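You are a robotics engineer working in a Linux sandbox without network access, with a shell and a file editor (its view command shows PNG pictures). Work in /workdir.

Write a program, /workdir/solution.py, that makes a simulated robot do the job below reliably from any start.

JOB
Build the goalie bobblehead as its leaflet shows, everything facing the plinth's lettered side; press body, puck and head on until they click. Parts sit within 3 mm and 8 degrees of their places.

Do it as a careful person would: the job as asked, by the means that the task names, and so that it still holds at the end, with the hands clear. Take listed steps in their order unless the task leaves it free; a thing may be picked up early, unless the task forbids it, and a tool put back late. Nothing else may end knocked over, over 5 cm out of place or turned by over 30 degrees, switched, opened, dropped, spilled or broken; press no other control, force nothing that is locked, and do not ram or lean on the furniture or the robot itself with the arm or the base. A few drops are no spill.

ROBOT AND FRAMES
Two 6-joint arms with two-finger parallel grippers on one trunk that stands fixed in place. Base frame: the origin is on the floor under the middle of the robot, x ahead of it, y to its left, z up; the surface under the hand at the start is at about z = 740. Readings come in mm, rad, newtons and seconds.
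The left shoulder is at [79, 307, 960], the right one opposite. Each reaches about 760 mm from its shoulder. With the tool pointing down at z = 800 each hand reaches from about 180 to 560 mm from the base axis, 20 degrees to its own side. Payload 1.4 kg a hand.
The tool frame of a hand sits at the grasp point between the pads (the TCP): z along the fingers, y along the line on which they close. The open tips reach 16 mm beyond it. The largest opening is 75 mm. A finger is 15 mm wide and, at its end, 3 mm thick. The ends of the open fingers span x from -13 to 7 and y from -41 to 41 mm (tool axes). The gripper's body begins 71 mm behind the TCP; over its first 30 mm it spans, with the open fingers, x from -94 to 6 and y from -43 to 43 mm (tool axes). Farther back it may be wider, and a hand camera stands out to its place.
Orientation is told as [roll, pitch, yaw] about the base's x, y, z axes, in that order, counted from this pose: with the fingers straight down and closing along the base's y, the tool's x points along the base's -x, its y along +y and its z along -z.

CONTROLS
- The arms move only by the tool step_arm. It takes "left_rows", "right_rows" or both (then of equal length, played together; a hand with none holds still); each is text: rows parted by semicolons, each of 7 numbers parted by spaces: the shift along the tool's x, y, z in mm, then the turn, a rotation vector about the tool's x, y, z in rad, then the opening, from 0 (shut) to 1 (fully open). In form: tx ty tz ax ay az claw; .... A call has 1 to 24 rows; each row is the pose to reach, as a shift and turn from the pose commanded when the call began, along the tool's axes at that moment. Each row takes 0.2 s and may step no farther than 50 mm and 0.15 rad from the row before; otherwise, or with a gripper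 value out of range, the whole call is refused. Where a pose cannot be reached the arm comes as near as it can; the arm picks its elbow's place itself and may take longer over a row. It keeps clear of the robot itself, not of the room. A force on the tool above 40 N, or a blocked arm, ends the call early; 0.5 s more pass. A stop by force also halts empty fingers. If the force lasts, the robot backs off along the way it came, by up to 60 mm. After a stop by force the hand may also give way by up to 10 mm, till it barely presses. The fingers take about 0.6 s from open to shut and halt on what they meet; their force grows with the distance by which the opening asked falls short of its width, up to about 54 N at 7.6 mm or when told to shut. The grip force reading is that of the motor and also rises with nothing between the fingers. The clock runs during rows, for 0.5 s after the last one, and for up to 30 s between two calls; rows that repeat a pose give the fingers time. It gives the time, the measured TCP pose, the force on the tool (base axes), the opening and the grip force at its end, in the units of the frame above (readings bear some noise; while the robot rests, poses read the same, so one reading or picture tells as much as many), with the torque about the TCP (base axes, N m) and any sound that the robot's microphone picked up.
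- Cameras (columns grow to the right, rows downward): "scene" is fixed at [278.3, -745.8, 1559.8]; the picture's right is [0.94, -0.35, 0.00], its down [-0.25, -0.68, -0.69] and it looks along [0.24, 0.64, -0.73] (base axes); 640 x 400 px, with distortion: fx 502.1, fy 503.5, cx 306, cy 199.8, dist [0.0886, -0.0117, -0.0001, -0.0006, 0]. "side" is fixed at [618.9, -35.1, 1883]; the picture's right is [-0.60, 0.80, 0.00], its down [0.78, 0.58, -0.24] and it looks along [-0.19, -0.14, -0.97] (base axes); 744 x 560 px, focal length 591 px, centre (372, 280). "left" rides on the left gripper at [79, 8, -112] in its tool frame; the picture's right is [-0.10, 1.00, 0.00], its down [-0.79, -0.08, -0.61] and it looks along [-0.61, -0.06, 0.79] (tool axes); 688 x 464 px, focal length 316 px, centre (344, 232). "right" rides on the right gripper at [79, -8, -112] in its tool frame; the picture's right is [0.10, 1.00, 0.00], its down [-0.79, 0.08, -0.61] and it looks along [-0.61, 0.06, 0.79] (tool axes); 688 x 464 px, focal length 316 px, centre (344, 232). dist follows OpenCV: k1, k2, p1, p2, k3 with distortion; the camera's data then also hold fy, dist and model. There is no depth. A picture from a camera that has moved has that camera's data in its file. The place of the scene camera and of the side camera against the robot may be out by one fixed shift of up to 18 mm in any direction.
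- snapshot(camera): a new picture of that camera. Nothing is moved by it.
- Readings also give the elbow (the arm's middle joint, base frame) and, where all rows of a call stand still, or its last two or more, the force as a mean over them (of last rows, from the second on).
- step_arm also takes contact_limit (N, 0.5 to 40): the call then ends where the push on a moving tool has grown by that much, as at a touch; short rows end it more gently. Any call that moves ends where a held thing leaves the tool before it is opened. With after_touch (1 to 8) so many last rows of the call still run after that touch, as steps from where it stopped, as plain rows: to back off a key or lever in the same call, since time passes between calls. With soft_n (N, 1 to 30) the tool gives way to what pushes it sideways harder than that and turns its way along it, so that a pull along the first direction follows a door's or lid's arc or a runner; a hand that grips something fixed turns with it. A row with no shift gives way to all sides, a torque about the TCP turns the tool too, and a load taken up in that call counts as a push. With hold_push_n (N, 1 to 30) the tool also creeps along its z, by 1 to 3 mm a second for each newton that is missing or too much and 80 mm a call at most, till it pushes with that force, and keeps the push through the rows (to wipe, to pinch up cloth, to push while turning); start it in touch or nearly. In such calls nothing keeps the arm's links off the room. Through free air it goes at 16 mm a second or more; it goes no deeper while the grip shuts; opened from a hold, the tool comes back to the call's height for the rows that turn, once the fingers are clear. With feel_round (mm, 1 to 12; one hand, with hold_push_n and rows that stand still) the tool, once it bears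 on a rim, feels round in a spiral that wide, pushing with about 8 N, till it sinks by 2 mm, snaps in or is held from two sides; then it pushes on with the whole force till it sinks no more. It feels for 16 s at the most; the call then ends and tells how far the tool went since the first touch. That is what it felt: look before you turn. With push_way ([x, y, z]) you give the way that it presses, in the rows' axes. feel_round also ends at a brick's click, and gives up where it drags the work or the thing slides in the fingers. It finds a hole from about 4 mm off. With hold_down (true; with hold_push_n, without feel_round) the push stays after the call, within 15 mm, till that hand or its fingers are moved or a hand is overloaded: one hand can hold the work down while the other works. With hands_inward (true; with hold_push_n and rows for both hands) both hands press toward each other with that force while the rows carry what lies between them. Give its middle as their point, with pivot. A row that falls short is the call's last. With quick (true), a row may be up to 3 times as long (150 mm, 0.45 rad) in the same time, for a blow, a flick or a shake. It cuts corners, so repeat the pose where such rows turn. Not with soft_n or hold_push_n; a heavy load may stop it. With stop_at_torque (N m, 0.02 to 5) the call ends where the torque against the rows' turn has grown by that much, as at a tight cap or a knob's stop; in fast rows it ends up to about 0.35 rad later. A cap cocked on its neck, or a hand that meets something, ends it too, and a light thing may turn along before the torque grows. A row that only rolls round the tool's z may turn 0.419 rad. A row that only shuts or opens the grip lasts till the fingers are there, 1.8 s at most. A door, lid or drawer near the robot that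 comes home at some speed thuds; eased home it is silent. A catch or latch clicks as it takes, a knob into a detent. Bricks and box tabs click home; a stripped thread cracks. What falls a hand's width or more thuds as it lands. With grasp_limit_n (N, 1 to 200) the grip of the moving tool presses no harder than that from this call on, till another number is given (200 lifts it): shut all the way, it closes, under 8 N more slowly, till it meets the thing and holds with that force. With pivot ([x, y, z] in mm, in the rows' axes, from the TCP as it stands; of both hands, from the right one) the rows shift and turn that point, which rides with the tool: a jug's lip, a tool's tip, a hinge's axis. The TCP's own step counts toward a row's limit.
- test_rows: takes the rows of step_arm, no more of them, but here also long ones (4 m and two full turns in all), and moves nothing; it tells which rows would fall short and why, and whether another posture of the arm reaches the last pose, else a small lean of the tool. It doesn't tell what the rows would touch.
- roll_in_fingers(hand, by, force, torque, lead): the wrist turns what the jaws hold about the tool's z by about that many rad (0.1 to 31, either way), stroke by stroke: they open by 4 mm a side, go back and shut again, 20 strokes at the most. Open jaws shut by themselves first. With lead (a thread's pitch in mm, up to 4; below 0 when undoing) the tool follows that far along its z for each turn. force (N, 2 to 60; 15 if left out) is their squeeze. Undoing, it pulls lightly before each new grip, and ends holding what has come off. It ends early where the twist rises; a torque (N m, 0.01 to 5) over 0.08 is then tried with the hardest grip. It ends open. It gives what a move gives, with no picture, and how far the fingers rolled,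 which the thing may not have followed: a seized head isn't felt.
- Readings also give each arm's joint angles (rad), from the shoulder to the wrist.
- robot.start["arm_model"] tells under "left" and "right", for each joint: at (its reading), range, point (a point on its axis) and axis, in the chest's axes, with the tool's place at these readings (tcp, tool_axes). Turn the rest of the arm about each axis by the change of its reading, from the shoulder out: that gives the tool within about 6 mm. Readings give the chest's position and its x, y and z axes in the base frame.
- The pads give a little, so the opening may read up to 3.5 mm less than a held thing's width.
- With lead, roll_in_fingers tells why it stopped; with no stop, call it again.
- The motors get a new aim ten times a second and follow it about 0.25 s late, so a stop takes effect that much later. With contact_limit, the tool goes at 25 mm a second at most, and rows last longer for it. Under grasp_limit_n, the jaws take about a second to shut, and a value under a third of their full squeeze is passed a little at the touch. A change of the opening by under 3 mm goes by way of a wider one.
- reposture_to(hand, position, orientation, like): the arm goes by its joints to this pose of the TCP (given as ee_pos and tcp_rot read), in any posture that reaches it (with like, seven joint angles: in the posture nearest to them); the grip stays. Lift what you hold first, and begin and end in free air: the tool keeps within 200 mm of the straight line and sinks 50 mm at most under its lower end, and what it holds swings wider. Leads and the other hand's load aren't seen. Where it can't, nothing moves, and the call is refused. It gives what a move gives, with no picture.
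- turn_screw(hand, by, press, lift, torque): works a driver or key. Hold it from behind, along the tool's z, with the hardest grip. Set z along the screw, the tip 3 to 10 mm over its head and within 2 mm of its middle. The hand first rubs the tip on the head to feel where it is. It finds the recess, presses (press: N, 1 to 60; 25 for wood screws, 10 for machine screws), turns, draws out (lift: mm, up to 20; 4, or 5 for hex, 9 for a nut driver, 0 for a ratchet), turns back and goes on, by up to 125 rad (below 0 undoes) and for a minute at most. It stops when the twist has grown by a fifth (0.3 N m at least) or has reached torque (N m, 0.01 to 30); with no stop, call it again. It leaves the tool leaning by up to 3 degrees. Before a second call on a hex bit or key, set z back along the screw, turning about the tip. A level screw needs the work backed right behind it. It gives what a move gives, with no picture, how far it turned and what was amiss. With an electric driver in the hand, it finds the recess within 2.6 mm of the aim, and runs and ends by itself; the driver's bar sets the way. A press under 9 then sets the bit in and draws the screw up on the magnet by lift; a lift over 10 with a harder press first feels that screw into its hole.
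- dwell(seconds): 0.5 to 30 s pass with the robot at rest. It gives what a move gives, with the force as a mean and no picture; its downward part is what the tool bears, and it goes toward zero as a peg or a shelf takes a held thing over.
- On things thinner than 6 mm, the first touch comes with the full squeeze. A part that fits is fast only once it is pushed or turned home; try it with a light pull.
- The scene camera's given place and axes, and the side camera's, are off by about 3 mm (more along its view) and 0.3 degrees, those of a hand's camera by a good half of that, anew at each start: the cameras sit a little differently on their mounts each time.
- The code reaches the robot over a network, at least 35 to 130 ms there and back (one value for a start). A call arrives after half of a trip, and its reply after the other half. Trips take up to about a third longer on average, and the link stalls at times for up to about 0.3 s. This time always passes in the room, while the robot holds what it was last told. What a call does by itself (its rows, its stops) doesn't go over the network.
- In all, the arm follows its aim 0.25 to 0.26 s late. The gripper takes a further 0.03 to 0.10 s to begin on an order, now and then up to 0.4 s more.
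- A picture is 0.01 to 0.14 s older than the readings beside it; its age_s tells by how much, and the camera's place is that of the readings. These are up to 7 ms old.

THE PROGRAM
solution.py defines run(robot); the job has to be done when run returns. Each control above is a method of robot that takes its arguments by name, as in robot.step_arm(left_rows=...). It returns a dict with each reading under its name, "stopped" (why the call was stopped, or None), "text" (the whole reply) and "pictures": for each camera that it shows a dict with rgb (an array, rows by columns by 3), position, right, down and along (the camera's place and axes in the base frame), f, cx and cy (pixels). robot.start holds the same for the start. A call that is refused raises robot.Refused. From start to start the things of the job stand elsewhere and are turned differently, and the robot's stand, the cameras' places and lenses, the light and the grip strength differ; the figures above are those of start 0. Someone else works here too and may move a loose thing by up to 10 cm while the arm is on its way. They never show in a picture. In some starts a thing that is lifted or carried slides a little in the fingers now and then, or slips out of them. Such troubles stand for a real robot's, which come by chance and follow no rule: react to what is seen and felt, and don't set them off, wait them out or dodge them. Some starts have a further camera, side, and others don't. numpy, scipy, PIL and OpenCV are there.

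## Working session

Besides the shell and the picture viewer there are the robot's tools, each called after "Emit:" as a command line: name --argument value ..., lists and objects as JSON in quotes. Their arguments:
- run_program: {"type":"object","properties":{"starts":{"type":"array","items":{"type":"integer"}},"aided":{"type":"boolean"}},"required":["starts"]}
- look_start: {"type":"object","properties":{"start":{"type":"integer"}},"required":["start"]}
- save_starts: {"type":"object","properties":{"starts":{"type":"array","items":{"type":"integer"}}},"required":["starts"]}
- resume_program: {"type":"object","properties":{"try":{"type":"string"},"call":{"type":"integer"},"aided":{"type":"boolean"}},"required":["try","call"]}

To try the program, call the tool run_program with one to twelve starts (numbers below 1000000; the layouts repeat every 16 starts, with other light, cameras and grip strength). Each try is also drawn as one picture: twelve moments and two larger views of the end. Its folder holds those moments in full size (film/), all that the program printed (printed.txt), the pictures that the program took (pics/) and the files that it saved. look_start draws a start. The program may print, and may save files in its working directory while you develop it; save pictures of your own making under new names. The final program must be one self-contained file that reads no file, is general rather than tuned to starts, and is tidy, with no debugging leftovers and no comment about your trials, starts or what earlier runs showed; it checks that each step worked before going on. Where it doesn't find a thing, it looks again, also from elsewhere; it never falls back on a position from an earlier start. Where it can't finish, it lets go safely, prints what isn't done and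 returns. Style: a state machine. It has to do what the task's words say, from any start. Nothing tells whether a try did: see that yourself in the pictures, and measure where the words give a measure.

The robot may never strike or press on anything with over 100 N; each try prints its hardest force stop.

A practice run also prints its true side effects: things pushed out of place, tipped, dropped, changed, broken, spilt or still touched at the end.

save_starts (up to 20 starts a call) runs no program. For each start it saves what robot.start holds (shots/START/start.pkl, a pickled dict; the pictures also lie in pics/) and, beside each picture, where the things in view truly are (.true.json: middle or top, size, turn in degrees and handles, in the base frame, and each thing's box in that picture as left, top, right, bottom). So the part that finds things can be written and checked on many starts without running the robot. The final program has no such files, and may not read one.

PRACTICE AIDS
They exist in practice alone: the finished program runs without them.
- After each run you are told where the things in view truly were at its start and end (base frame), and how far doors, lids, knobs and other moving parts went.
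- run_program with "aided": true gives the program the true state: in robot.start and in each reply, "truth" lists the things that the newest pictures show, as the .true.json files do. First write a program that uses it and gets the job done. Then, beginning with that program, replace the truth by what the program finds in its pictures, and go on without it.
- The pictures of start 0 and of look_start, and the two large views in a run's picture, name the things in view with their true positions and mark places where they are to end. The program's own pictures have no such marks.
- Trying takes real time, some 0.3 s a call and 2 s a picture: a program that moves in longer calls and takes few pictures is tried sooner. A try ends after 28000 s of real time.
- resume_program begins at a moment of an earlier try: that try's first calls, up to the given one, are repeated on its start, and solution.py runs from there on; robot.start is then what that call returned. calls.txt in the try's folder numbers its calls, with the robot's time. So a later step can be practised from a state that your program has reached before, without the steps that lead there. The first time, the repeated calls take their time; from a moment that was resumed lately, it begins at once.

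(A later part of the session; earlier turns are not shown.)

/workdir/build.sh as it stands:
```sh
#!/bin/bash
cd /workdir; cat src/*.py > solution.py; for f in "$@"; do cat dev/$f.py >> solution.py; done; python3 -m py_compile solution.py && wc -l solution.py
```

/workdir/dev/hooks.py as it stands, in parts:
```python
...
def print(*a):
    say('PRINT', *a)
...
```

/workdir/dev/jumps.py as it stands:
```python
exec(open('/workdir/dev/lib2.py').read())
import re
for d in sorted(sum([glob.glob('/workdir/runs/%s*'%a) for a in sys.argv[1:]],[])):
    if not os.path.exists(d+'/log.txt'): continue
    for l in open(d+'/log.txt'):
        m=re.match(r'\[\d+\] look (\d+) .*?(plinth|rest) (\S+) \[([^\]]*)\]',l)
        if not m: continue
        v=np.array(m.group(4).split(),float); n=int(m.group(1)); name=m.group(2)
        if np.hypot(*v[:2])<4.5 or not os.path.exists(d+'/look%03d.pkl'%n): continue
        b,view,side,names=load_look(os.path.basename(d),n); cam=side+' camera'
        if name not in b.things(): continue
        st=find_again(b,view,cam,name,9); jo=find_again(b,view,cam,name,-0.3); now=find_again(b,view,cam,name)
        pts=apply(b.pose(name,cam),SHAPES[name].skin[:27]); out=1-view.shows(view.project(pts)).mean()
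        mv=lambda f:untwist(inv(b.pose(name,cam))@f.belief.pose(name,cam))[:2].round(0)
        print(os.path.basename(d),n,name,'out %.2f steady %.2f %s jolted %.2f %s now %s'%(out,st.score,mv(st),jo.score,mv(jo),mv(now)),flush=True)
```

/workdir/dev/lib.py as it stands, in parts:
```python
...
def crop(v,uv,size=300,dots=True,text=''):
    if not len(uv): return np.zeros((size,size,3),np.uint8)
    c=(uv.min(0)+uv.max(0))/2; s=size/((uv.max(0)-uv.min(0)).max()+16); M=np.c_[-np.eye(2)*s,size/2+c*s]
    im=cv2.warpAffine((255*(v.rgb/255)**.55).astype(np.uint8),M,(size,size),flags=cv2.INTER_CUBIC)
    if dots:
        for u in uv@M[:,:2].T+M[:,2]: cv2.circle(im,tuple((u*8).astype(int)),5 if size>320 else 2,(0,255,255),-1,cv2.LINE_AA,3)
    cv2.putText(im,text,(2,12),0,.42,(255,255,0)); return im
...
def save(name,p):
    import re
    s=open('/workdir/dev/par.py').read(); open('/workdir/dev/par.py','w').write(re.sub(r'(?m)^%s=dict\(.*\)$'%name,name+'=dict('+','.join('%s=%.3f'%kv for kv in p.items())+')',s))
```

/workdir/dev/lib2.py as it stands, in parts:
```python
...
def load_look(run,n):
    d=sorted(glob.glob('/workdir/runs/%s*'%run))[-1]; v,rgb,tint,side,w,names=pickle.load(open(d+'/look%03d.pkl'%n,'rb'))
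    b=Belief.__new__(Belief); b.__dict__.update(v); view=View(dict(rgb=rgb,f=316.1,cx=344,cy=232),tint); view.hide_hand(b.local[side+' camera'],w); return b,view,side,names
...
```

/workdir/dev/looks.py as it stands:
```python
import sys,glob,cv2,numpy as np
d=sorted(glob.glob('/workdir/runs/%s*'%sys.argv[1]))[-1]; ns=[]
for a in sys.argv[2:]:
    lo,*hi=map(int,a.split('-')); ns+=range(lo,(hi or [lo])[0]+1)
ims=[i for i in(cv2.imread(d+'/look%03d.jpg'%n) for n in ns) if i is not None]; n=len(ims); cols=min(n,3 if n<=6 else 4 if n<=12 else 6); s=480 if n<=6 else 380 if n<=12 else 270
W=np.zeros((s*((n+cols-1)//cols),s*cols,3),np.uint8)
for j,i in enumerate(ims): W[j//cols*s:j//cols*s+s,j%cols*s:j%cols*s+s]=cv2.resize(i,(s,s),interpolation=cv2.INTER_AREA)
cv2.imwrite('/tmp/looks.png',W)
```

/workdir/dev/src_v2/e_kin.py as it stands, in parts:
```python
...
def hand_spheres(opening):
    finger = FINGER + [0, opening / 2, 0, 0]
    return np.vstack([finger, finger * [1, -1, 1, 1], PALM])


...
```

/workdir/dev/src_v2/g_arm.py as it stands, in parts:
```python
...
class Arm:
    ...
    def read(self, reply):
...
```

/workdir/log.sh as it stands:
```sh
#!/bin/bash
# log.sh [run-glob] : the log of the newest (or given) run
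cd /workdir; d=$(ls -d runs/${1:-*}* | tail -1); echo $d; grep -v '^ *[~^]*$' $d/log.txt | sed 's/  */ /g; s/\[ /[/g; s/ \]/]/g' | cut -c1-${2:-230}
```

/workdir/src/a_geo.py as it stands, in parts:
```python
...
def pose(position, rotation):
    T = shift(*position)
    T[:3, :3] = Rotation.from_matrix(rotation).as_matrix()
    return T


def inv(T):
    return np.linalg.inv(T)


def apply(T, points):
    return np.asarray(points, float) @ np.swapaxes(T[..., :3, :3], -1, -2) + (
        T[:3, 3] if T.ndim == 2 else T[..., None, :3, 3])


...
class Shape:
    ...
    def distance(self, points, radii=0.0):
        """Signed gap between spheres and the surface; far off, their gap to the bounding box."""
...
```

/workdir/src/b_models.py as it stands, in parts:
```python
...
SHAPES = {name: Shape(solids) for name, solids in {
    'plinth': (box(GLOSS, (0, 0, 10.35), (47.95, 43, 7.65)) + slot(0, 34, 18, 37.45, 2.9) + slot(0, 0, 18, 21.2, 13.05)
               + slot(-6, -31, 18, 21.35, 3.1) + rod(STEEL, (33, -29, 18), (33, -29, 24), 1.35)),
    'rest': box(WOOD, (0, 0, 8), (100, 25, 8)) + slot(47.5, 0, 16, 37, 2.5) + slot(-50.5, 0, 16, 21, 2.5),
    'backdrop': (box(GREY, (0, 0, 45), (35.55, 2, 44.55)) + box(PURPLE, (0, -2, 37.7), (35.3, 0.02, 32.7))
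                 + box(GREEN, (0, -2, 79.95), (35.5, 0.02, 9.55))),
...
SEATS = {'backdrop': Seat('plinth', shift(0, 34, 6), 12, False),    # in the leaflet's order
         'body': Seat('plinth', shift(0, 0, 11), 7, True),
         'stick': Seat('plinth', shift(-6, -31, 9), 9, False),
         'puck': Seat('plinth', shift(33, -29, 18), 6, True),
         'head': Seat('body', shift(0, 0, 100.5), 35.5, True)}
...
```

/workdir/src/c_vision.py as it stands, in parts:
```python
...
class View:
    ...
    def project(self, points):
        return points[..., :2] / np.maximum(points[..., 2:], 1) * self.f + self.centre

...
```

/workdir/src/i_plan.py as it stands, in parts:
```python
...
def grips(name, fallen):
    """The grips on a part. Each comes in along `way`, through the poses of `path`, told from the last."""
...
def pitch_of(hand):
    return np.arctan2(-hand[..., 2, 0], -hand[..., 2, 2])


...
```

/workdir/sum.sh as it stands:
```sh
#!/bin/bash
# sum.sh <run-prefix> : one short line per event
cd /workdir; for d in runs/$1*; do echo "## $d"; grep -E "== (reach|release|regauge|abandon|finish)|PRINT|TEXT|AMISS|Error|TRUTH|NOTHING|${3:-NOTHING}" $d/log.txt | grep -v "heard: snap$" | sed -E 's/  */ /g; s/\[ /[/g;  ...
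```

```bash
cd /workdir; ./build.sh hooks; python3 dev/jumps.py 029_start50 | cut -c1-130; awk 'length>120 {print FILENAME":"FNR}' src/*.py
```

```text
2300 solution.py
029_start50 23 plinth out 0.56 steady 0.61 [-0.  0.] jolted 0.70 [-1. 15.] now [-0.  0.]
029_start50 25 plinth out 0.19 steady 0.62 [1. 0.] jolted 0.69 [  1. -17.] now [  1. -17.]
029_start50 26 plinth out 0.15 steady 0.60 [ 1. -1.] jolted 0.74 [  1. -10.] now [  1. -10.]
029_start50 29 plinth out 0.59 steady 0.67 [0. 2.] jolted 0.67 [0. 2.] now [0. 2.]
029_start50 31 plinth out 0.56 steady 0.57 [-0. -0.] jolted 0.60 [-0. 12.] now [-0. -0.]
029_start50 32 plinth out 0.59 steady 0.47 [-0. -0.] jolted 0.56 [ 3. 20.] now [-0. -0.]
029_start50 33 plinth out 0.56 steady 0.35 [0. 0.] jolted 0.45 [-0. 13.] now [0. 0.]
029_start50 98 plinth out 0.04 steady 0.64 [2. 1.] jolted 0.72 [2. 5.] now [2. 5.]
src/j_sight.py:88
```

Emit:
run_program --starts '[56,57,58,59,60,61,62,79]'

```text
start 56: the program ran to its end; ended at 521 s after 273 calls; force stops 0; side effects: none; picture: runs/030_start56/film.png
truly, at the start (base frame, mm): backdrop board middle [503.0, -487.0, 791.0], turned -83.0 degrees; goalie stick middle [492.0, -384.0, 787.0], turned -83.0 degrees; goalie body middle [486.0, -62.0, 786.0], turned -106.0 degrees; tiny puck middle [525.0, -153.0, 745.0], turned -179.0 degrees; polar bear head middle [511.0, 44.0, 772.0], turned 146.0 degrees; neck spring middle [491.0, -63.0, 855.0], turned to -0.0 degrees (shut 0.0, open 10.0); slotted rest middle [498.0, -439.0, 748.0], turned -83.0 degrees; yellow button cap middle [580.0, 170.0, 749.0], turned -90.0 degrees; blue battery middle [580.0, 238.0, 765.0], turned -90.0 degrees; bobblehead plinth middle [605.0, -150.0, 752.0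], turned -90.0 degrees; battery cover middle [660.0, 150.0, 758.0], turned -90.0 degrees; thumb nut middle [580.0, 300.0, 747.0], turned -90.0 degrees
truly, at the end (base frame, mm): backdrop board middle [639.0, -151.0, 791.0], turned -90.0 degrees; goalie stick middle [574.0, -139.0, 789.0], turned -90.0 degrees; goalie body middle [599.0, -150.0, 798.0], turned -90.0 degrees; tiny puck middle [575.0, -184.0, 763.0], turned -163.0 degrees; polar bear head middle [603.0, -151.0, 883.0], turned -1.0 degrees; slotted rest middle [499.0, -440.0, 748.0], turned -84.0 degrees
truly, parts that move: neck spring turns from 0 (shut) to 10 (open) degrees: -0 at the start, -6.6 to 3.9 on the way, 1.1 at the end

start 57: the program ran to its end; ended at 462 s after 231 calls; force stops 0; side effects: none; picture: runs/030_start57/film.png
truly, at the start (base frame, mm): backdrop board middle [546.0, -523.0, 791.0], turned -99.0 degrees; goalie stick middle [562.0, -421.0, 787.0], turned -99.0 degrees; goalie body middle [397.0, -146.0, 786.0], turned -17.0 degrees; tiny puck middle [521.0, -30.0, 745.0], turned -20.0 degrees; polar bear head middle [391.0, -328.0, 772.0], turned 30.0 degrees; neck spring middle [399.0, -141.0, 855.0], turned to -0.0 degrees (shut 0.0, open 10.0); small cherry jar middle [15.0, -522.0, 773.0], turned 180.0 degrees; slotted rest middle [553.0, -476.0, 748.0], turned -99.0 degrees; bobblehead plinth middle [555.0, -150.0, 752.0], turned -90.0 degrees; yellow button cap middle [530.0, 170.0, 749.0], turned -90.0 degrees; small sage tin middle [15.0, -612.0, 768.0], turned 180.0 degrees; blue battery middle [530.0, 238.0, 765.0], turned -90.0 degrees; battery cover middle [610.0, 150.0, 758.0], turned -90.0 degrees
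truly, at the end (base frame, mm): backdrop board middle [588.0, -151.0, 791.0], turned -90.0 degrees; goalie stick middle [523.0, -139.0, 789.0], turned -91.0 degrees; goalie body middle [549.0, -150.0, 798.0], turned -90.0 degrees; tiny puck middle [525.0, -183.0, 763.0], turned -21.0 degrees; polar bear head middle [553.0, -150.0, 883.0], turned -1.0 degrees; small cherry jar middle [15.0, -522.0, 773.0], turned 180.0 degrees; small sage tin middle [15.0, -612.0, 768.0], turned 180.0 degrees; thumb nut middle [530.0, 300.0, 747.0], turned -90.0 degrees; slotted rest middle [553.0, -476.0, 748.0], turned -99.0 degrees; goal light base middle [570.0, 487.0, 769.0], turned -90.0 degrees; blue battery middle [530.0, 238.0, 765.0], turned -90.0 degrees
truly, parts that move: neck spring turns from 0 (shut) to 10 (open) degrees: -0 at the start, -1.8 to 1.8 on the way, 0.8 at the end

start 58: the program ran to its end; ended at 424 s after 216 calls; force stops 0; side effects: none; picture: runs/030_start58/film.png
truly, at the start (base frame, mm): backdrop board middle [503.0, -459.0, 791.0], turned -51.0 degrees; goalie stick middle [438.0, -379.0, 787.0], turned -51.0 degrees; goalie body middle [509.0, -36.0, 786.0], turned -20.0 degrees; tiny puck middle [371.0, -153.0, 745.0], turned 17.0 degrees; polar bear head middle [338.0, -256.0, 772.0], turned -57.0 degrees; slotted rest middle [473.0, -422.0, 748.0], turned -51.0 degrees; neck spring middle [511.0, -31.0, 855.0], turned to -0.0 degrees (shut 0.0, open 10.0); bobblehead plinth middle [455.0, -200.0, 752.0], turned -90.0 degrees; yellow button cap middle [430.0, 120.0, 749.0], turned -90.0 degrees; blue battery middle [430.0, 188.0, 765.0], turned -90.0 degrees; battery cover middle [510.0, 100.0, 758.0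], turned -90.0 degrees; blue battery middle [495.0, 188.0, 765.0], turned -90.0 degrees; thumb nut middle [430.0, 250.0, 747.0], turned -90.0 degrees; goalie bobblehead leaflet middle [705.0, -329.0, 873.0], turned -89.0 degrees; thumb nut middle [495.0, 250.0, 747.0], turned -90.0 degrees
truly, at the end (base frame, mm): backdrop board middle [488.0, -201.0, 791.0], turned -90.0 degrees; goalie stick middle [423.0, -189.0, 789.0], turned -90.0 degrees; goalie body middle [449.0, -201.0, 798.0], turned -90.0 degrees; tiny puck middle [425.0, -234.0, 763.0], turned 77.0 degrees; polar bear head middle [453.0, -201.0, 883.0], turned -1.0 degrees; neck spring middle [454.0, -201.0, 866.0], turned to 0.8 degrees (shut 0.0, open 10.0); goal light base middle [470.0, 437.0, 769.0], turned -90.0 degrees; slotted rest middle [472.0, -422.0, 748.0], turned -52.0 degrees; thumb nut middle [430.0, 250.0, 747.0], turned -90.0 degrees; blue battery middle [430.0, 188.0, 765.0], turned -90.0 degrees; bobblehead plinth middle [454.0, -201.0, 752.0], turned -90.0 degrees; thumb nut middle [495.0, 250.0, 747.0], turned -90.0 degrees; blue battery middle [495.0, 188.0, 765.0], turned -90.0 degrees; small cherry jar middle [-85.0, -572.0, 773.0], turned 180.0 degrees
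truly, parts that move: neck spring turns from 0 (shut) to 10 (open) degrees: -0 at the start, -7.5 to 1.8 on the way, 0.8 at the end

start 59: the program ran to its end; ended at 440 s after 221 calls; force stops 0; side effects: none; picture: runs/030_start59/film.png
truly, at the start (base frame, mm): backdrop board middle [408.0, -442.0, 791.0], turned -73.0 degrees; goalie stick middle [378.0, -343.0, 787.0], turned -73.0 degrees; goalie body middle [505.0, -445.0, 786.0], turned -55.0 degrees; tiny puck middle [420.0, -87.0, 745.0], turned -3.0 degrees; polar bear head middle [425.0, -592.0, 772.0], turned 22.0 degrees; slotted rest middle [394.0, -396.0, 748.0], turned -73.0 degrees; neck spring middle [509.0, -442.0, 855.0], turned to -0.0 degrees (shut 0.0, open 10.0); yellow button cap middle [430.0, 120.0, 749.0], turned -90.0 degrees; bobblehead plinth middle [455.0, -200.0, 752.0], turned -90.0 degrees; blue battery middle [430.0, 188.0, 765.0], turned -90.0 degrees; battery cover middle [510.0, 100.0, 758.0], turned -90.0 degrees; blue battery middle [495.0, 188.0, 765.0], turned -90.0 degrees; thumb nut middle [430.0, 250.0, 747.0], turned -90.0 degrees; thumb nut middle [495.0, 250.0, 747.0], turned -90.0 degrees
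truly, at the end (base frame, mm): backdrop board middle [487.0, -202.0, 791.0], turned -90.0 degrees; goalie stick middle [422.0, -190.0, 789.0], turned -91.0 degrees; goalie body middle [448.0, -202.0, 798.0], turned -90.0 degrees; tiny puck middle [424.0, -234.0, 763.0], turned -5.0 degrees; polar bear head middle [452.0, -202.0, 883.0], turned 0.0 degrees; slotted rest middle [394.0, -396.0, 748.0], turned -74.0 degrees; neck spring middle [454.0, -202.0, 866.0], turned to 1.1 degrees (shut 0.0, open 10.0); goal light base middle [470.0, 437.0, 769.0], turned -90.0 degrees; thumb nut middle [430.0, 250.0, 747.0], turned -90.0 degrees; bobblehead plinth middle [453.0, -202.0, 752.0], turned -90.0 degrees; blue battery middle [430.0, 188.0, 765.0], turned -90.0 degrees; thumb nut middle [495.0, 250.0, 747.0], turned -90.0 degrees; blue battery middle [495.0, 188.0, 765.0], turned -90.0 degrees; small cherry jar middle [-85.0, -572.0, 773.0], turned 180.0 degrees
truly, parts that move: neck spring turns from 0 (shut) to 10 (open) degrees: -0 at the start, -4.3 to 2.5 on the way, 1.1 at the end

start 60: the program ran to its end; ended at 572 s after 303 calls; force stops 0; side effects: none; picture: runs/030_start60/film.png
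truly, at the start (base frame, mm): backdrop board middle [529.0, -456.0, 791.0], turned -59.0 degrees; goalie stick middle [476.0, -367.0, 787.0], turned -59.0 degrees; goalie body middle [550.0, -250.0, 786.0], turned 72.0 degrees; tiny puck middle [511.0, 63.0, 745.0], turned 8.0 degrees; polar bear head middle [643.0, -488.0, 772.0], turned 101.0 degrees; slotted rest middle [505.0, -414.0, 748.0], turned -59.0 degrees; neck spring middle [544.0, -249.0, 855.0], turned to -0.0 degrees (shut 0.0, open 10.0); yellow button cap middle [530.0, 170.0, 749.0], turned -90.0 degrees; bobblehead plinth middle [555.0, -150.0, 752.0], turned -90.0 degrees; small sage tin middle [15.0, -612.0, 768.0], turned 180.0 degrees; blue battery middle [530.0, 238.0, 765.0], turned -90.0 degrees; battery cover middle [610.0, 150.0, 758.0], turned -90.0 degrees; mini ginger ale can middle [-85.0, -522.0, 784.0], turned 180.0 degrees; blue battery middle [595.0, 238.0, 765.0], turned -90.0 degrees
truly, at the end (base frame, mm): backdrop board middle [588.0, -150.0, 791.0], turned -90.0 degrees; goalie stick middle [523.0, -139.0, 789.0], turned -90.0 degrees; goalie body middle [549.0, -150.0, 798.0], turned -90.0 degrees; tiny puck middle [525.0, -183.0, 763.0], turned 7.0 degrees; polar bear head middle [553.0, -150.0, 883.0], turned 0.0 degrees; slotted rest middle [505.0, -414.0, 748.0], turned -59.0 degrees; small sage tin middle [15.0, -612.0, 768.0], turned 180.0 degrees; mini ginger ale can middle [-85.0, -522.0, 784.0], turned 180.0 degrees; thumb nut middle [530.0, 300.0, 747.0], turned -90.0 degrees; goal light base middle [570.0, 487.0, 769.0], turned -90.0 degrees; neck spring middle [555.0, -150.0, 866.0], turned to 1.0 degrees (shut 0.0, open 10.0); blue battery middle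 [530.0, 238.0, 765.0], turned -90.0 degrees
truly, parts that move: neck spring turns from 0 (shut) to 10 (open) degrees: -0 at the start, -2.5 to 10 on the way, 1 at the end

start 61: the program ran to its end; ended at 416 s after 214 calls; force stops 0; side effects: none; picture: runs/030_start61/film.png
truly, at the start (base frame, mm): backdrop board middle [518.0, -525.0, 791.0], turned -96.0 degrees; goalie stick middle [529.0, -422.0, 787.0], turned -96.0 degrees; goalie body middle [383.0, -164.0, 786.0], turned -35.0 degrees; tiny puck middle [521.0, 1.0, 745.0], turned 157.0 degrees; polar bear head middle [437.0, -358.0, 772.0], turned 107.0 degrees; neck spring middle [386.0, -160.0, 855.0], turned to -0.0 degrees (shut 0.0, open 10.0); yellow button cap middle [480.0, 120.0, 749.0], turned -90.0 degrees; slotted rest middle [523.0, -478.0, 748.0], turned -96.0 degrees; blue battery middle [480.0, 188.0, 765.0], turned -90.0 degrees; bobblehead plinth middle [505.0, -200.0, 752.0], turned -90.0 degrees; battery cover middle [560.0, 100.0, 758.0], turned -90.0 degrees; blue battery middle [545.0, 188.0, 765.0], turned -90.0 degrees; thumb nut middle [480.0, 250.0, 747.0], turned -90.0 degrees; thumb nut middle [545.0, 250.0, 747.0], turned -90.0 degrees
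truly, at the end (base frame, mm): backdrop board middle [538.0, -201.0, 791.0], turned -91.0 degrees; goalie stick middle [474.0, -189.0, 789.0], turned -91.0 degrees; goalie body middle [499.0, -201.0, 798.0], turned -91.0 degrees; tiny puck middle [475.0, -233.0, 763.0], turned 157.0 degrees; polar bear head middle [503.0, -201.0, 884.0], turned 0.0 degrees; goal light base middle [520.0, 437.0, 769.0], turned -90.0 degrees; neck spring middle [505.0, -201.0, 866.0], turned to 1.2 degrees (shut 0.0, open 10.0); thumb nut middle [480.0, 250.0, 747.0], turned -90.0 degrees; small cherry jar middle [-35.0, -572.0, 773.0], turned 180.0 degrees; slotted rest middle [525.0, -477.0, 748.0], turned -97.0 degrees; blue battery middle [480.0, 188.0, 765.0], turned -90.0 degrees; thumb nut middle [545.0, 250.0, 747.0], turned -90.0 degrees
truly, parts that move: neck spring turns from 0 (shut) to 10 (open) degrees: -0 at the start, -2 to 1.2 on the way, 1.2 at the end

start 62: the program ran to its end; ended at 617 s after 289 calls; force stops 0; side effects: none; picture: runs/030_start62/film.png
truly, at the start (base frame, mm): backdrop board middle [561.0, -355.0, 791.0], turned -75.0 degrees; goalie stick middle [534.0, -255.0, 787.0], turned -75.0 degrees; goalie body middle [338.0, -200.0, 786.0], turned -72.0 degrees; tiny puck middle [420.0, -228.0, 745.0], turned -153.0 degrees; polar bear head middle [492.0, 113.0, 772.0], turned 174.0 degrees; neck spring middle [343.0, -199.0, 855.0], turned to -0.0 degrees (shut 0.0, open 10.0); slotted rest middle [549.0, -308.0, 748.0], turned -75.0 degrees; bobblehead plinth middle [505.0, -100.0, 752.0], turned -90.0 degrees; yellow button cap middle [480.0, 220.0, 749.0], turned -90.0 degrees; blue battery middle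 [480.0, 288.0, 765.0], turned -90.0 degrees; battery cover middle [560.0, 200.0, 758.0], turned -90.0 degrees; blue battery middle [545.0, 288.0, 765.0], turned -90.0 degrees; thumb nut middle [480.0, 350.0, 747.0], turned -90.0 degrees
truly, at the end (base frame, mm): backdrop board middle [539.0, -100.0, 791.0], turned -90.0 degrees; goalie stick middle [474.0, -89.0, 789.0], turned -91.0 degrees; goalie body middle [499.0, -100.0, 798.0], turned -90.0 degrees; tiny puck middle [475.0, -133.0, 763.0], turned -124.0 degrees; polar bear head middle [503.0, -100.0, 883.0], turned -1.0 degrees; thumb nut middle [480.0, 350.0, 747.0], turned -90.0 degrees; small cherry jar middle [-35.0, -472.0, 773.0], turned 180.0 degrees; blue battery middle [480.0, 288.0, 765.0], turned -90.0 degrees; goal light base middle [520.0, 537.0, 769.0], turned -90.0 degrees; thumb nut middle [545.0, 350.0, 747.0], turned -90.0 degrees; yellow button cap middle [480.0, 220.0, 749.0], turned -90.0 degrees; blue battery middle [545.0, 288.0, 765.0], turned -90.0 degrees; slotted rest middle [548.0, -307.0, 748.0], turned -73.0 degrees; neck spring middle [505.0, -100.0, 866.0], turned to 0.8 degrees (shut 0.0, open 10.0)
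truly, parts that move: neck spring turns from 0 (shut) to 10 (open) degrees: -0 at the start, -6.2 to 0.8 on the way, 0.8 at the end

start 79: the program ran to its end; ended at 722 s after 378 calls; force stops 0; side effects: none; picture: runs/030_start79/film.png
truly, at the start (base frame, mm): backdrop board middle [751.0, -23.0, 791.0], turned -45.0 degrees; goalie stick middle [678.0, 51.0, 787.0], turned -45.0 degrees; goalie body middle [363.0, 151.0, 786.0], turned 24.0 degrees; tiny puck middle [442.0, 127.0, 745.0], turned -152.0 degrees; polar bear head middle [519.0, 35.0, 772.0], turned -93.0 degrees; neck spring middle [361.0, 156.0, 855.0], turned to -0.0 degrees (shut 0.0, open 10.0); bobblehead plinth middle [499.0, 216.0, 752.0], turned -45.0 degrees; yellow button cap middle [255.0, 424.0, 749.0], turned -45.0 degrees; battery cover middle [325.0, 467.0, 758.0], turned -45.0 degrees; blue battery middle [207.0, 472.0, 765.0], turned -45.0 degrees; goalie bobblehead leaflet middle [701.0, 333.0, 873.0], turned -64.0 degrees; thumb nut middle [163.0, 516.0, 747.0], turned -45.0 degrees; small cherry jar middle [380.0, -429.0, 773.0], turned -135.0 degrees
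truly, at the end (base frame, mm): backdrop board middle [520.0, 238.0, 791.0], turned -44.0 degrees; goalie stick middle [466.0, 200.0, 789.0], turned -44.0 degrees; goalie body middle [492.0, 210.0, 798.0], turned -44.0 degrees; tiny puck middle [499.0, 170.0, 763.0], turned -47.0 degrees; polar bear head middle [495.0, 213.0, 883.0], turned 45.0 degrees; mini ginger ale can middle [309.0, -500.0, 784.0], turned -135.0 degrees; blue battery middle [207.0, 472.0, 765.0], turned -45.0 degrees; blue battery middle [253.0, 518.0, 765.0], turned -45.0 degrees; battery cover middle [325.0, 467.0, 758.0], turned -45.0 degrees; yellow button cap middle [255.0, 424.0, 749.0], turned -45.0 degrees; small cherry jar middle [380.0, -429.0, 773.0], turned -135.0 degrees; thumb nut middle [163.0, 516.0, 747.0], turned -45.0 degrees; small juice box middle [373.0, -564.0, 782.0], turned -135.0 degrees; thumb nut middle [209.0, 562.0, 747.0], turned -45.0 degrees; small sage tin middle [443.0, -493.0, 768.0], turned -135.0 degrees; neck spring middle [496.0, 214.0, 866.0], turned to 1.3 degrees (shut 0.0, open 10.0)
truly, parts that move: neck spring turns from 0 (shut) to 10 (open) degrees: -0 at the start, -2.5 to 1.8 on the way, 1.3 at the end
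```

```bash
cd /workdir; cat > brief.sh <<'E'
#!/bin/bash
cd /workdir; ./sum.sh $1 ${2:-110} | sed -E 's/\|\[[0-9]+\] (right|left) (backdrop|body|stick|puck|head) z[0-9]+ p[0-9.]+ c[0-9]+//g; s/== finish t=[0-9/]* (w=[0-9.]*)?//; s/ to world \([^)]*\) z[0-9]+ p[-0-9.]+ c[0-9]+/>T/g; s/t=[0-9/]* //g; s/ where it should be//g; s/the (right|left) arm was stopped: [^|]*//g; s/; the comm[^|]*//g'
E
chmod +x brief.sh; ./brief.sh 030
```

```text
## runs/030_start56
[21] right backdrop z51 p0.70 c13|[189] left head>T|[272]  backdrop 0.6mm 0.7d body 1.1mm 0.6d stick 0.4mm 0.8d puck 0.8mm 0.9d head 0.5mm 0.6d|
## runs/030_start57
[21] right backdrop z67 p0.55 c13|[182] reach: the head is not seen|[228] AMISS puck 0.39 [0.8 0.5 2.8 -0.1 0.3 0.]|[230]  backdrop 0.6mm 0.4d body 0.3mm 0.5d stick 0.9mm 0.9d puck 1.0mm 1.2d head 0.8mm 0.9d|
## runs/030_start58
[22] right backdrop z52 p0.40 c12|[215]  backdrop 0.4mm 0.2d body 0.3mm 0.6d stick 2.4mm 0.9d puck 0.7mm 0.6d head 1.0mm 0.3d|
## runs/030_start59
[22] right backdrop z52 p0.40 c12|[118] TEXT heard: pop|[218] AMISS puck 0.50 [0.7 1.3 7.2 -0.7 2.4 0.]|[220]  backdrop 0.9mm 0.5d body 0.7mm 0.9d stick 1.6mm 0.6d puck 0.2mm 1.1d head 0.3mm 0.6d|
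## runs/030_start60
[21] right backdrop z52 p0.40 c12|[81] backdrop misses [[0.2, 0.6, 0.9]]|[86] right body>T|[227] right head>T|[302]  backdrop 1.1mm 0.2d body 0.6mm 0.4d stick 0.7mm 0.4d puck 0.7mm 0.4d head 0.1mm 0.8d|
## runs/030_start61
[22] right backdrop z52 p0.40 c12|[213]  backdrop 0.8mm 0.4d body 0.5mm 0.6d stick 0.5mm 1.2d puck 2.3mm 0.4d head 0.1mm 0.4d|
## runs/030_start62
[21] right backdrop z52 p0.40 c12|[38] reach: the backdrop is not between the fingers|[98] backdrop misses [[-0.4, 0.3, 1.2]]|[199] left head>T|[288]  backdrop 1.2mm 0.3d body 0.6mm 0.1d stick 0.7mm 0.5d puck 0.5mm 0.4d head 1.0mm 0.8d|
## runs/030_start79
[28] right body>T|[167] backdrop misses [[-0.2, 1.8, -1.3], [0.6, -0.1, -0.6], [-1.2, 0.5, -0.6]]|[249] left head>T|[377]  backdrop 1.1mm 0.3d body 0.2mm 0.6d stick 0.5mm 0.8d puck 0.4mm 1.3d head 0.4mm 0.9d|
```

```bash
cd /workdir; ./log.sh 030_start59 200 | awk -F'[][]' '$2>=104 && $2<=128' | cut -c1-130; echo; ./log.sh 030_start60 200 | awk -F'[][]' '$2>=268' | cut -c1-130 | grep -v measure; echo;  ./log.sh 030_start62 200 | awk -F'[][]' '$2>=21 && $2<=62' | cut -c1-130
```

```text
[104] look 31 r rest 0.63 [0.1 0.2 0.1 -0. -0. -0.] stick 0.74 [0. 0. -0. -0. -0. -0.]
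[105] shut 4.8
[107] look 32 r stick 0.83 [-1.2 0.5 -0.3 -0.7 0.6 0.2]
[109] look 33 r plinth 0.70 [-0.6 -0.3 0.5 -0. 0.1 0.1] stick 0.72 [0. -0.1 0.1 -0. 0. -0.]
[111] look 34 r stick 0.71 [-0. -0.1 0.1 -0.1 0. 0.1] plinth 0.72 [0.2 0.1 0.3 0. 0.1 0.]
[114] steer 3 [1.7 6.3 -6.7 0.5 -0.1 -0.] -> [0.2 -0.7 -0.1 0.6 1.1 0.4] 1.1
[115] look 35 r stick 0.74 [-0. -0. 0.1 0.1 0. 0.] plinth 0.72 [-0.2 0.1 0. 0. 0. -0.]
[116] lower [0.3 0.4 -2.2 -1.2 -1.5 -0.4] w=4.8
[117] press 2 h -2.2 -> -9.5 [-0.1 0.5] F [3.7 3.6 0.3]
[118] TEXT heard: pop
[118] press 2 h -9.5 -> -10.0 [-0.1 0.7] F [2.9 3.5 1.6]
[119] look 36 r stick 0.75 [0. -0. 0. 0.1 0. -0.] plinth 0.69 [-0.3 -0.6 -0.4 -0. 0.1 0.1]
[120] == release t=240/147 stick misses []
[123] look 37 r plinth 0.69 [-0.1 0.5 0.7 0. -0. 0.1]
[123] measure stick 0.75 [-0. 0.2 0.8 0.7 0.1 -0.2]
[123] == choose t=244/148 
[125] NEAR 38 puck 0.89/1 (413,-93,745) y0 d 0s
[125] == reach t=251/150 right puck to plinth z20 p0.70 c25

[271] look 70 r head 0.62 [0. -0.1 0.3 -0.1 -0. -0.1]
[272] shut 46.6
[274] look 71 r head 0.62 [-0.7 -0.2 -0.2 -0.6 0.7 -0.7]
[276] look 72 r plinth 0.72 [-0.1 0.5 0.3 0. 0.1 0.] body 0.65 [0. -0. 0. 0. -0. 0.] head 0.64 [-0.5 0.6 -0.8 0.4 0.6 -0.7]
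[278] look 73 r head 0.62 [-0. 0. -0. -0. -0. -0.] plinth 0.74 [-0.1 0.1 -0.2 -0.1 0. -0.] body 0.65 [0. -0. 0. 0. -0. 0.]
[282] steer 4 [-3.2 1. -9.4 -0. -0.1 0.5] -> [0.2 -0.8 -0.6 0.8 -0.5 -0.8] 1.3
[283] look 74 r head 0.64 [0. -0. -0. -0. -0. -0.] plinth 0.75 [-0.4 0.1 0.3 -0.1 0.1 -0.] body 0.64 [0. -0. 0. -0. -0. 0.]
[284] lower [0. 0.6 -4.9 -1.9 0.1 0.7] w=46.6
[285] press 2 h -4.9 -> -17.6 [0.3 -0.7] F [7.8 0.9 2.5]
[286] press 2 h -17.6 -> -22.5 [-0.3 -0.3] F [6.6 1.5 3.5]
[287] press 2 h -22.5 -> -24.5 [-0.3 -0.2] F [2.3 0.9 4.6]
[288] press 2 h -24.5 -> -25.6 [-0.1 -0.5] F [-5.4 -2.3 3.8]
[289] press 2 h -25.6 -> -25.7 [-0.2 -0.2] F [-6.3 -3.1 2.3]
[290] look 75 r head 0.62 [0. -0. -0. -0. -0. -0.] plinth 0.73 [0.4 -1.5 -2.3 -0.1 -0. 0.] body 0.66 [0. -0. 0. 0. 0. 0.]
[291] press 4 h -23.4 -> -25.4 [-0.5 1.1] F [1.9 0.8 6.1]
[292] press 4 h -25.4 -> -28.1 [-0.6 1.1] F [-0.3 1. 5.5]
[293] press 4 h -28.1 -> -29.4 [-0.6 1.2] F [1.3 0.7 6.3]
[294] press 4 h -29.4 -> -31.3 [-0.6 1.1] F [1.1 0.8 6.6]
[295] press 4 h -31.3 -> -32.8 [-0.6 1.] F [-0.2 -0.1 6.5]
[296] TEXT heard: snap
[296] press 4 h -32.8 -> -36.0 [-0.5 1.] F [1.3 1.5 7.6]
[297] == release t=551/199 head misses []
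[300] look 76 r plinth 0.69 [0.1 1.1 1.6 0.1 0.1 -0.]
[300] == choose t=556/201 
[300] == review t=556/201 
[302] look 77 r plinth 0.61 [0.4 -1. 0.1 -0.1 -0. -0.]
[302] == choose t=562/206 
[302] == finish t=562/206 
[303] PRINT backdrop: 1.1 mm and 0.2 degrees from its place
[303] PRINT body: 0.6 mm and 0.4 degrees from its place
[303] PRINT stick: 0.7 mm and 0.4 degrees from its place
[303] PRINT puck: 0.7 mm and 0.4 degrees from its place
[303] PRINT head: 0.1 mm and 0.8 degrees from its place

[21] NEAR 7 rest 0.72/1 (551,-358,770) y-75 d 4s
[21] == reach t=72/108 right backdrop to plinth z52 p0.40 c12
[23] look 8 r rest 0.76 [0.6 0.3 -0.3 -0.1 0. 0.1] backdrop 0.84 [0. -0. 0. 0. -0. -0.]
[25] look 9 r rest 0.75 [-0.6 0.1 -0. -0. -0. 0.1] backdrop 0.88 [0. -0. 0. 0. -0. 0.]
[28] steer 3 [0.5 1.8 1.2 -0.1 0.2 -0.1] -> [0.2 -0.3 0.8 0.6 0.1 -0.1] 0.6
[38] look 10 r rest 0.59 [0.8 2.9 0.4 0. 0.1 3.4] backdrop 0.86 [0.1 -1.8 0.6 -6.8 0.1 -0.5]
[38] PRINT reach: the backdrop is not between the fingers
[38] == recover t=103/113 w=74.9
[39] == choose t=108/113 w=74.9
[41] NEAR 11 backdrop 0.68/2 (547,-358,790) y-73 d rival 0.22 (717,-322,784) y176 d 12s
[41] == reach t=111/125 right backdrop to plinth z94 p0.40 c18
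[43] look 12 r backdrop 0.81 [1.2 1.5 0.1 0.3 -0.2 -0.1]
[45] look 13 r backdrop 0.80 [-0.3 -0.3 -0.6 0. -0. 0.]
[51] look 14 r backdrop 0.78 [0. 0.1 -0. 0. -0. -0.]
[52] shut 70.7
[54] look 15 r backdrop 0.84 [0.1 0. 0.1 0.2 -0. -0.]
[56] look 16 r plinth 0.86 [-0.8 0.9 0.2 0.1 0.1 -0.] backdrop 0.83 [0. -0. 0. -0. -0. -0.]
[58] look 17 r backdrop 0.79 [0. -0. 0. -0. -0. -0.] plinth 0.84 [0.1 -0.1 -0. -0. -0. 0.1]
[61] steer 3 [-2.2 2.1 -8.6 0.2 -0.1 -0.1] -> [-0. 0.6 1.2 0.9 -0.1 -0.2] 0.6
[62] look 18 r backdrop 0.81 [-0. -0. 0. 0. 0. 0.] plinth 0.73 [0.1 0.7 0.8 0. 0. -0.]
```

```bash
cd /workdir; grep -c "" runs/030_start59/log.txt; grep -E "heard|== (reach|release)" runs/030_start59/log.txt | cut -c1-90;  ./log.sh 030_start59 200 | awk -F'[][]' '$2>=196' | grep -E "press|heard|measure" | cut -c1-100; grep -l "heard: pop" runs/*/log.txt
```

```text
153
[22] == reach t=73/109 right backdrop to plinth  z52 p0.40 c12
[59] == release t=140/123 backdrop misses []
[64] == reach t=152/126 right body to plinth  z70 p0.55 c12
[89] TEXT heard: snap
[90] == release t=191/134 body misses []
[95] == reach t=200/137 right stick to plinth  z81 p0.40 c17
[118] TEXT heard: pop
[120] == release t=240/147 stick misses []
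[125] == reach t=251/150 right puck to plinth  z20 p0.70 c25
[151] TEXT heard: snap
[168] == release t=322/167 puck misses []
[173] == reach t=333/171 right head to body  z46 p0.40 c12
[200] TEXT heard: snap
[212] TEXT heard: snap
[213] == release t=413/188 head misses []
[197] press 2 h -2.8 -> -12.9 [1.6 -3.5] F [6. 0.7 0.1]
[198] press 2 h -12.9 -> -15.0 [0.1 0.] F [4.8 0.4 1.7]
[199] press 2 h -15.0 -> -17.3 [-0.1 0.9] F [1.4 0.2 2.8]
[200] TEXT heard: snap
[200] press 2 h -17.3 -> -18.7 [0.2 0.] F [-0.5 -0.5 3.1]
[201] press 2 h -18.7 -> -20.6 [0.3 -0.4] F [0. -0.6 3.]
[202] press 2 h -20.6 -> -20.6 [0.1 -0.3] F [-0.1 -0.6 4.]
[204] press 4 h -19.4 -> -22.6 [0.4 0.] F [0.7 -0.5 4.6]
[205] press 4 h -22.6 -> -23.8 [0.3 0.5] F [0.8 -1.3 5.9]
[206] press 4 h -23.8 -> -24.3 [0.4 0.6] F [-0.1 -0.1 7.4]
[208] press 6 h -24.0 -> -25.8 [0.3 -0.1] F [-0.9 0.6 7.4]
[209] press 6 h -25.8 -> -28.3 [0.5 0.] F [-0.2 0.5 7.5]
[210] press 6 h -28.3 -> -31.0 [0.3 -0.3] F [0.5 -0.9 7.3]
[211] press 6 h -31.0 -> -33.9 [0.2 -0.5] F [0.4 0. 8.]
[212] TEXT heard: snap
[212] press 6 h -33.9 -> -37.0 [0.2 -0.4] F [-1. -1.1 6.5]
[216] measure head 0.65 [0.2 -0.1 -0.5 0.1 0.1 -0.3]
[218] measure backdrop 0.63 [0.4 -0.4 0.8 -0.2 0.1 0.5]
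[218] measure body 0.54 [0.1 -0.5 0.6 -0.9 -0.2 0.1]
[218] measure stick 0.67 [0.3 0.1 -1.6 0. 0.4 0.4]
[218] measure head 0.52 [0.1 0.2 -0.3 0.2 -0.1 -0.6]
[220] measure puck 0.60 [-0. 0. -0.2 0.2 -1.1 -0.]
runs/015_start1/log.txt
runs/015_start2/log.txt
runs/023_start63/log.txt
runs/026_start5/log.txt
runs/030_start59/log.txt
```

```bash
cd /workdir; for r in 015_start1 015_start2 023_start63 026_start5; do echo "## $r"; ./log.sh $r 130 | grep -B4 -A1 "heard: pop" | grep -v " look " | head -14;  ./log.sh $r 130 | grep -E "== reach|heard" | grep -B1 "pop" | head -4; done; python3 dev/looks.py 030_start59 35-36
```

```text
## 015_start1
[227] press 12 h -15.4 -> -22.3 [0.4 -4.8] F [3.8 1.5 3.8]
[228] press 12 h -22.3 -> -21.8 [0.5 -5.] F [-0.8 0.3 2.]
[230] TRUTH goalie body [448.0, -151.0, 799.0] -88.0 -> [442.0, -152.0, 798.0] -89.0 tilt 10 [749.0, 848.0]
[230] TEXT heard: pop, snap
[230] press 16 h -21.8 -> -36.8 [3.4 -17.8] F [3.6 2.6 7.3]
[193] == reach ['head'] t=344 right head to body z46 p0.40 c12 [0. 0.]
[230] TEXT heard: pop, snap
## 015_start2
[399] press 2 h -15.2 -> -15.1 [0.2 0.3] F [2.6 0.4 -2.]
[401] press 4 h -14.8 -> -15.2 [0.2 -0.8] F [-0.4 -0.2 -0.4]
[403] TEXT heard: pop
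[403] press 8 h -14.8 -> -16.1 [-3.6 -3.3] F [0.7 -0.6 1.1]
[352] == reach ['head'] t=646 left head to body z45 p0.55 c12 [0. 0.]
[403] TEXT heard: pop
## 023_start63
[240] press 2 h 0.8 -> 0.5 [1.1 0.3] F [-1.4 -1.5 3.5]
[243] press 4 h 0.2 -> -1.0 [4.7 -0.6] F [-4.4 -7.9 6.7]
[244] TEXT heard: pop
[244] press 4 h -1.0 -> -1.6 [4.1 -0.6] F [-4.2 -7.9 6.8]
[141] == reach t=296/134 right stick to plinth z39 p1.00 c19
[244] TEXT heard: pop
## 026_start5
[1892] steer 5 [-0.5 2.7 -6.2 0.1 -0.3 0.3] -> [-0.5 -0. -0.2 -0.3 -0.8 0.1] 0.8
[1895] lower [-3. -0.9 0.8 -0.1 1.2 -0.1] w=15.8
[1896] TEXT heard: pop
[1896] press 2 h 0.8 -> -0.1 [-1.1 0.9] F [-1.3 -1.6 7.]
[1620] == reach t=2612/993 right puck to plinth z20 p0.70 c27
[1896] TEXT heard: pop
```

View /tmp/looks.png

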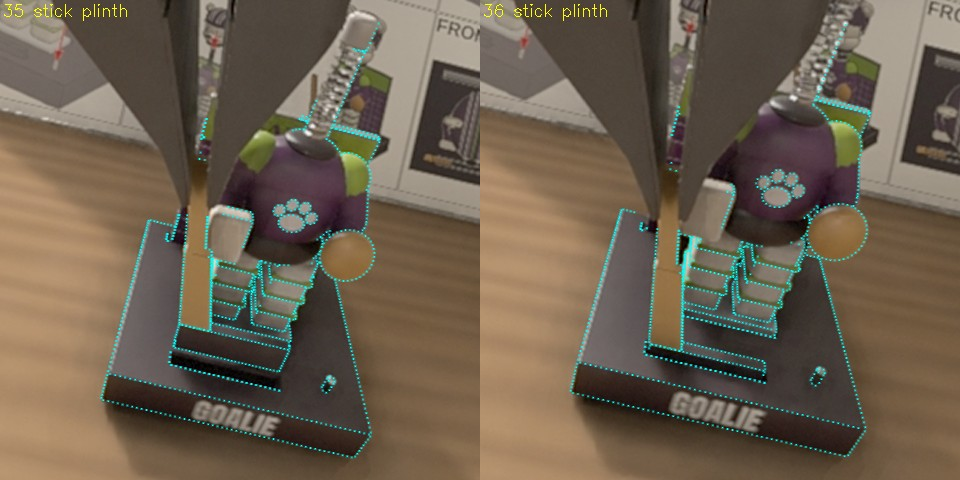

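```bash
cd /workdir; cat > /tmp/t.py <<'E'
exec(open('/workdir/dev/lib2.py').read())
def gaps(name,T):
    for g in grips(name,False):
        H=inv(SEATS['body'].pose)@T@g.hand
        if H[1,2]<0: continue
        out=[]
        for w in (g.width,g.opening):
            S=hand_spheres(w); P=apply(H,S[:,:3]); d=SHAPES['body'].distance(P,S[:,3]); k=d.argmin(); out.append('%.1f at %s'%(d[k],P[k].round()))
        print(name,'z%.0f p%.2f'%(g.hand[2,3],pitch_of(g.hand)),*out)
gaps('stick',SEATS['stick'].pose)
b,view,side,names=load_look('030_start59',36)
H=b.pose('right','body'); S=hand_spheres(4.8); P=apply(H,S[:,:3]); d=SHAPES['body'].distance(P,S[:,3]); k=d.argmin(); print(d[k],P[k]); print(b.pose('stick','plinth'))
P=apply(b.pose('stick','body'),SHAPES['stick'].skin); print(SHAPES['body'].distance(P).min())
E
python3 /tmp/t.py
```

```text
stick z44 p0.10 -12.5 at [-20.  -1.  79.] -13.5 at [-12.  -1.  80.]
stick z44 p0.25 -9.0 at [-23.  -2.  73.] -11.5 at [-15.   1.  79.]
stick z43 p0.40 -5.5 at [-22. -14.  63.] -6.8 at [-16.  -6.  83.]
stick z42 p0.55 -5.3 at [-22. -19.  65.] -3.8 at [-14. -19.  67.]
stick z42 p0.70 -0.4 at [-23. -24.  66.] -0.3 at [-15. -24.  68.]
stick z40 p0.85 4.7 at [-23. -29.  67.] 4.7 at [-14. -29.  64.]
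stick z39 p1.00 7.0 at [-20. -30.  46.] 7.1 at [-12. -30.  48.]
stick z38 p1.10 8.3 at [-20. -31.  46.] 8.2 at [-12. -30.  45.]
stick z38 p1.20 9.4 at [-20. -31.  44.] 9.1 at [-12. -31.  45.]
stick z37 p1.28 10.2 at [-20. -32.  43.] 9.8 at [-12. -31.  42.]
stick z36 p1.35 10.8 at [-20. -31.  41.] 10.3 at [-12. -31.  42.]
stick z35 p1.42 11.3 at [-20. -32.  41.] 10.8 at [-12. -32.  42.]
stick z64 p0.10 -4.9 at [-26. -18.  62.] -8.8 at [-18.  -3.  82.]
stick z64 p0.25 -3.4 at [-26. -20.  64.] -3.5 at [-18.  -8.  85.]
stick z63 p0.40 -1.6 at [-26. -21.  66.] -1.6 at [-17. -21.  67.]
stick z62 p0.55 0.4 at [-27. -23.  67.] 0.7 at [-17. -23.  69.]
stick z62 p0.70 2.6 at [-27. -26.  68.] 3.1 at [-17. -26.  67.]
stick z60 p0.85 5.0 at [-27. -28.  66.] 5.0 at [-17. -28.  67.]
stick z59 p1.00 4.9 at [-25. -27.  51.] 4.9 at [-16. -27.  53.]
stick z58 p1.10 4.7 at [-25. -27.  52.] 4.7 at [-16. -27.  53.]
stick z58 p1.20 4.6 at [-25. -26.  52.] 4.6 at [-16. -26.  54.]
stick z57 p1.28 4.6 at [-25. -26.  53.] 4.6 at [-16. -26.  54.]
stick z56 p1.35 4.6 at [-25. -26.  53.] 4.6 at [-16. -26.  55.]
stick z55 p1.42 4.6 at [-26. -26.  53.] 4.6 at [-16. -26.  55.]
stick z82 p0.10 4.7 at [-29. -26.  71.] 3.2 at [-20. -11.  90.]
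stick z82 p0.25 5.3 at [-29. -26.  72.] 6.1 at [-21.   1. 143.]
stick z81 p0.40 5.6 at [-29. -27.  70.] 6.4 at [-19. -27.  72.]
stick z80 p0.55 5.8 at [-29. -27.  70.] 6.3 at [-18. -28.  69.]
stick z80 p0.70 5.6 at [-28. -27.  68.] 6.0 at [-19. -27.  70.]
stick z78 p0.85 5.3 at [-29. -27.  69.] 5.9 at [-19. -27.  70.]
stick z77 p1.00 5.2 at [-29. -27.  69.] 5.9 at [-19. -27.  71.]
stick z76 p1.10 5.2 at [-29. -27.  70.] 6.0 at [-19. -27.  71.]
stick z76 p1.20 5.3 at [-29. -26.  70.] 6.0 at [-18. -28.  69.]
stick z75 p1.28 5.4 at [-29. -26.  70.] 5.8 at [-18. -27.  69.]
stick z74 p1.35 5.3 at [-28. -27.  68.] 5.7 at [-19. -27.  70.]
stick z73 p1.42 5.1 at [-28. -27.  68.] 5.5 at [-18. -27.  67.]
4.692686722736546 [-29.47 -25.59  70.95]
[[  1.    -0.    -0.    -6.15]
 [  0.     1.    -0.   -30.32]
 [  0.     0.     1.     8.  ]
 [  0.     0.     0.     1.  ]]
8.078032244074087
```

```bash
cd /workdir; cat > /tmp/t.py <<'E'
exec(open('/workdir/dev/lib2.py').read())
ims=[]
for n in (35,36,37):
    b,view,side,names=load_look('030_start59',n); im=(255*(view.rgb/255)**.6).astype(np.uint8)
    c=view.project(apply(b.pose('body',side+' camera'),np.array([[-10,-5,90.]])))[0].astype(int); x,y=max(c[0]-110,0),max(c[1]-120,0)
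    ims.append(cv2.resize(im[y:y+240,x:x+220],(550,600),interpolation=cv2.INTER_CUBIC))
Image.fromarray(np.hstack(ims)).save('/tmp/crop.png')
E
python3 /tmp/t.py; ls runs/030_start59/film | head -20
```

```text
00_0s.png
01_17s.png
02_73s.png
03_92s.png
04_113s.png
05_136s.png
06_174s.png
07_208s.png
08_251s.png
09_298s.png
10_373s.png
11_440s.png
```

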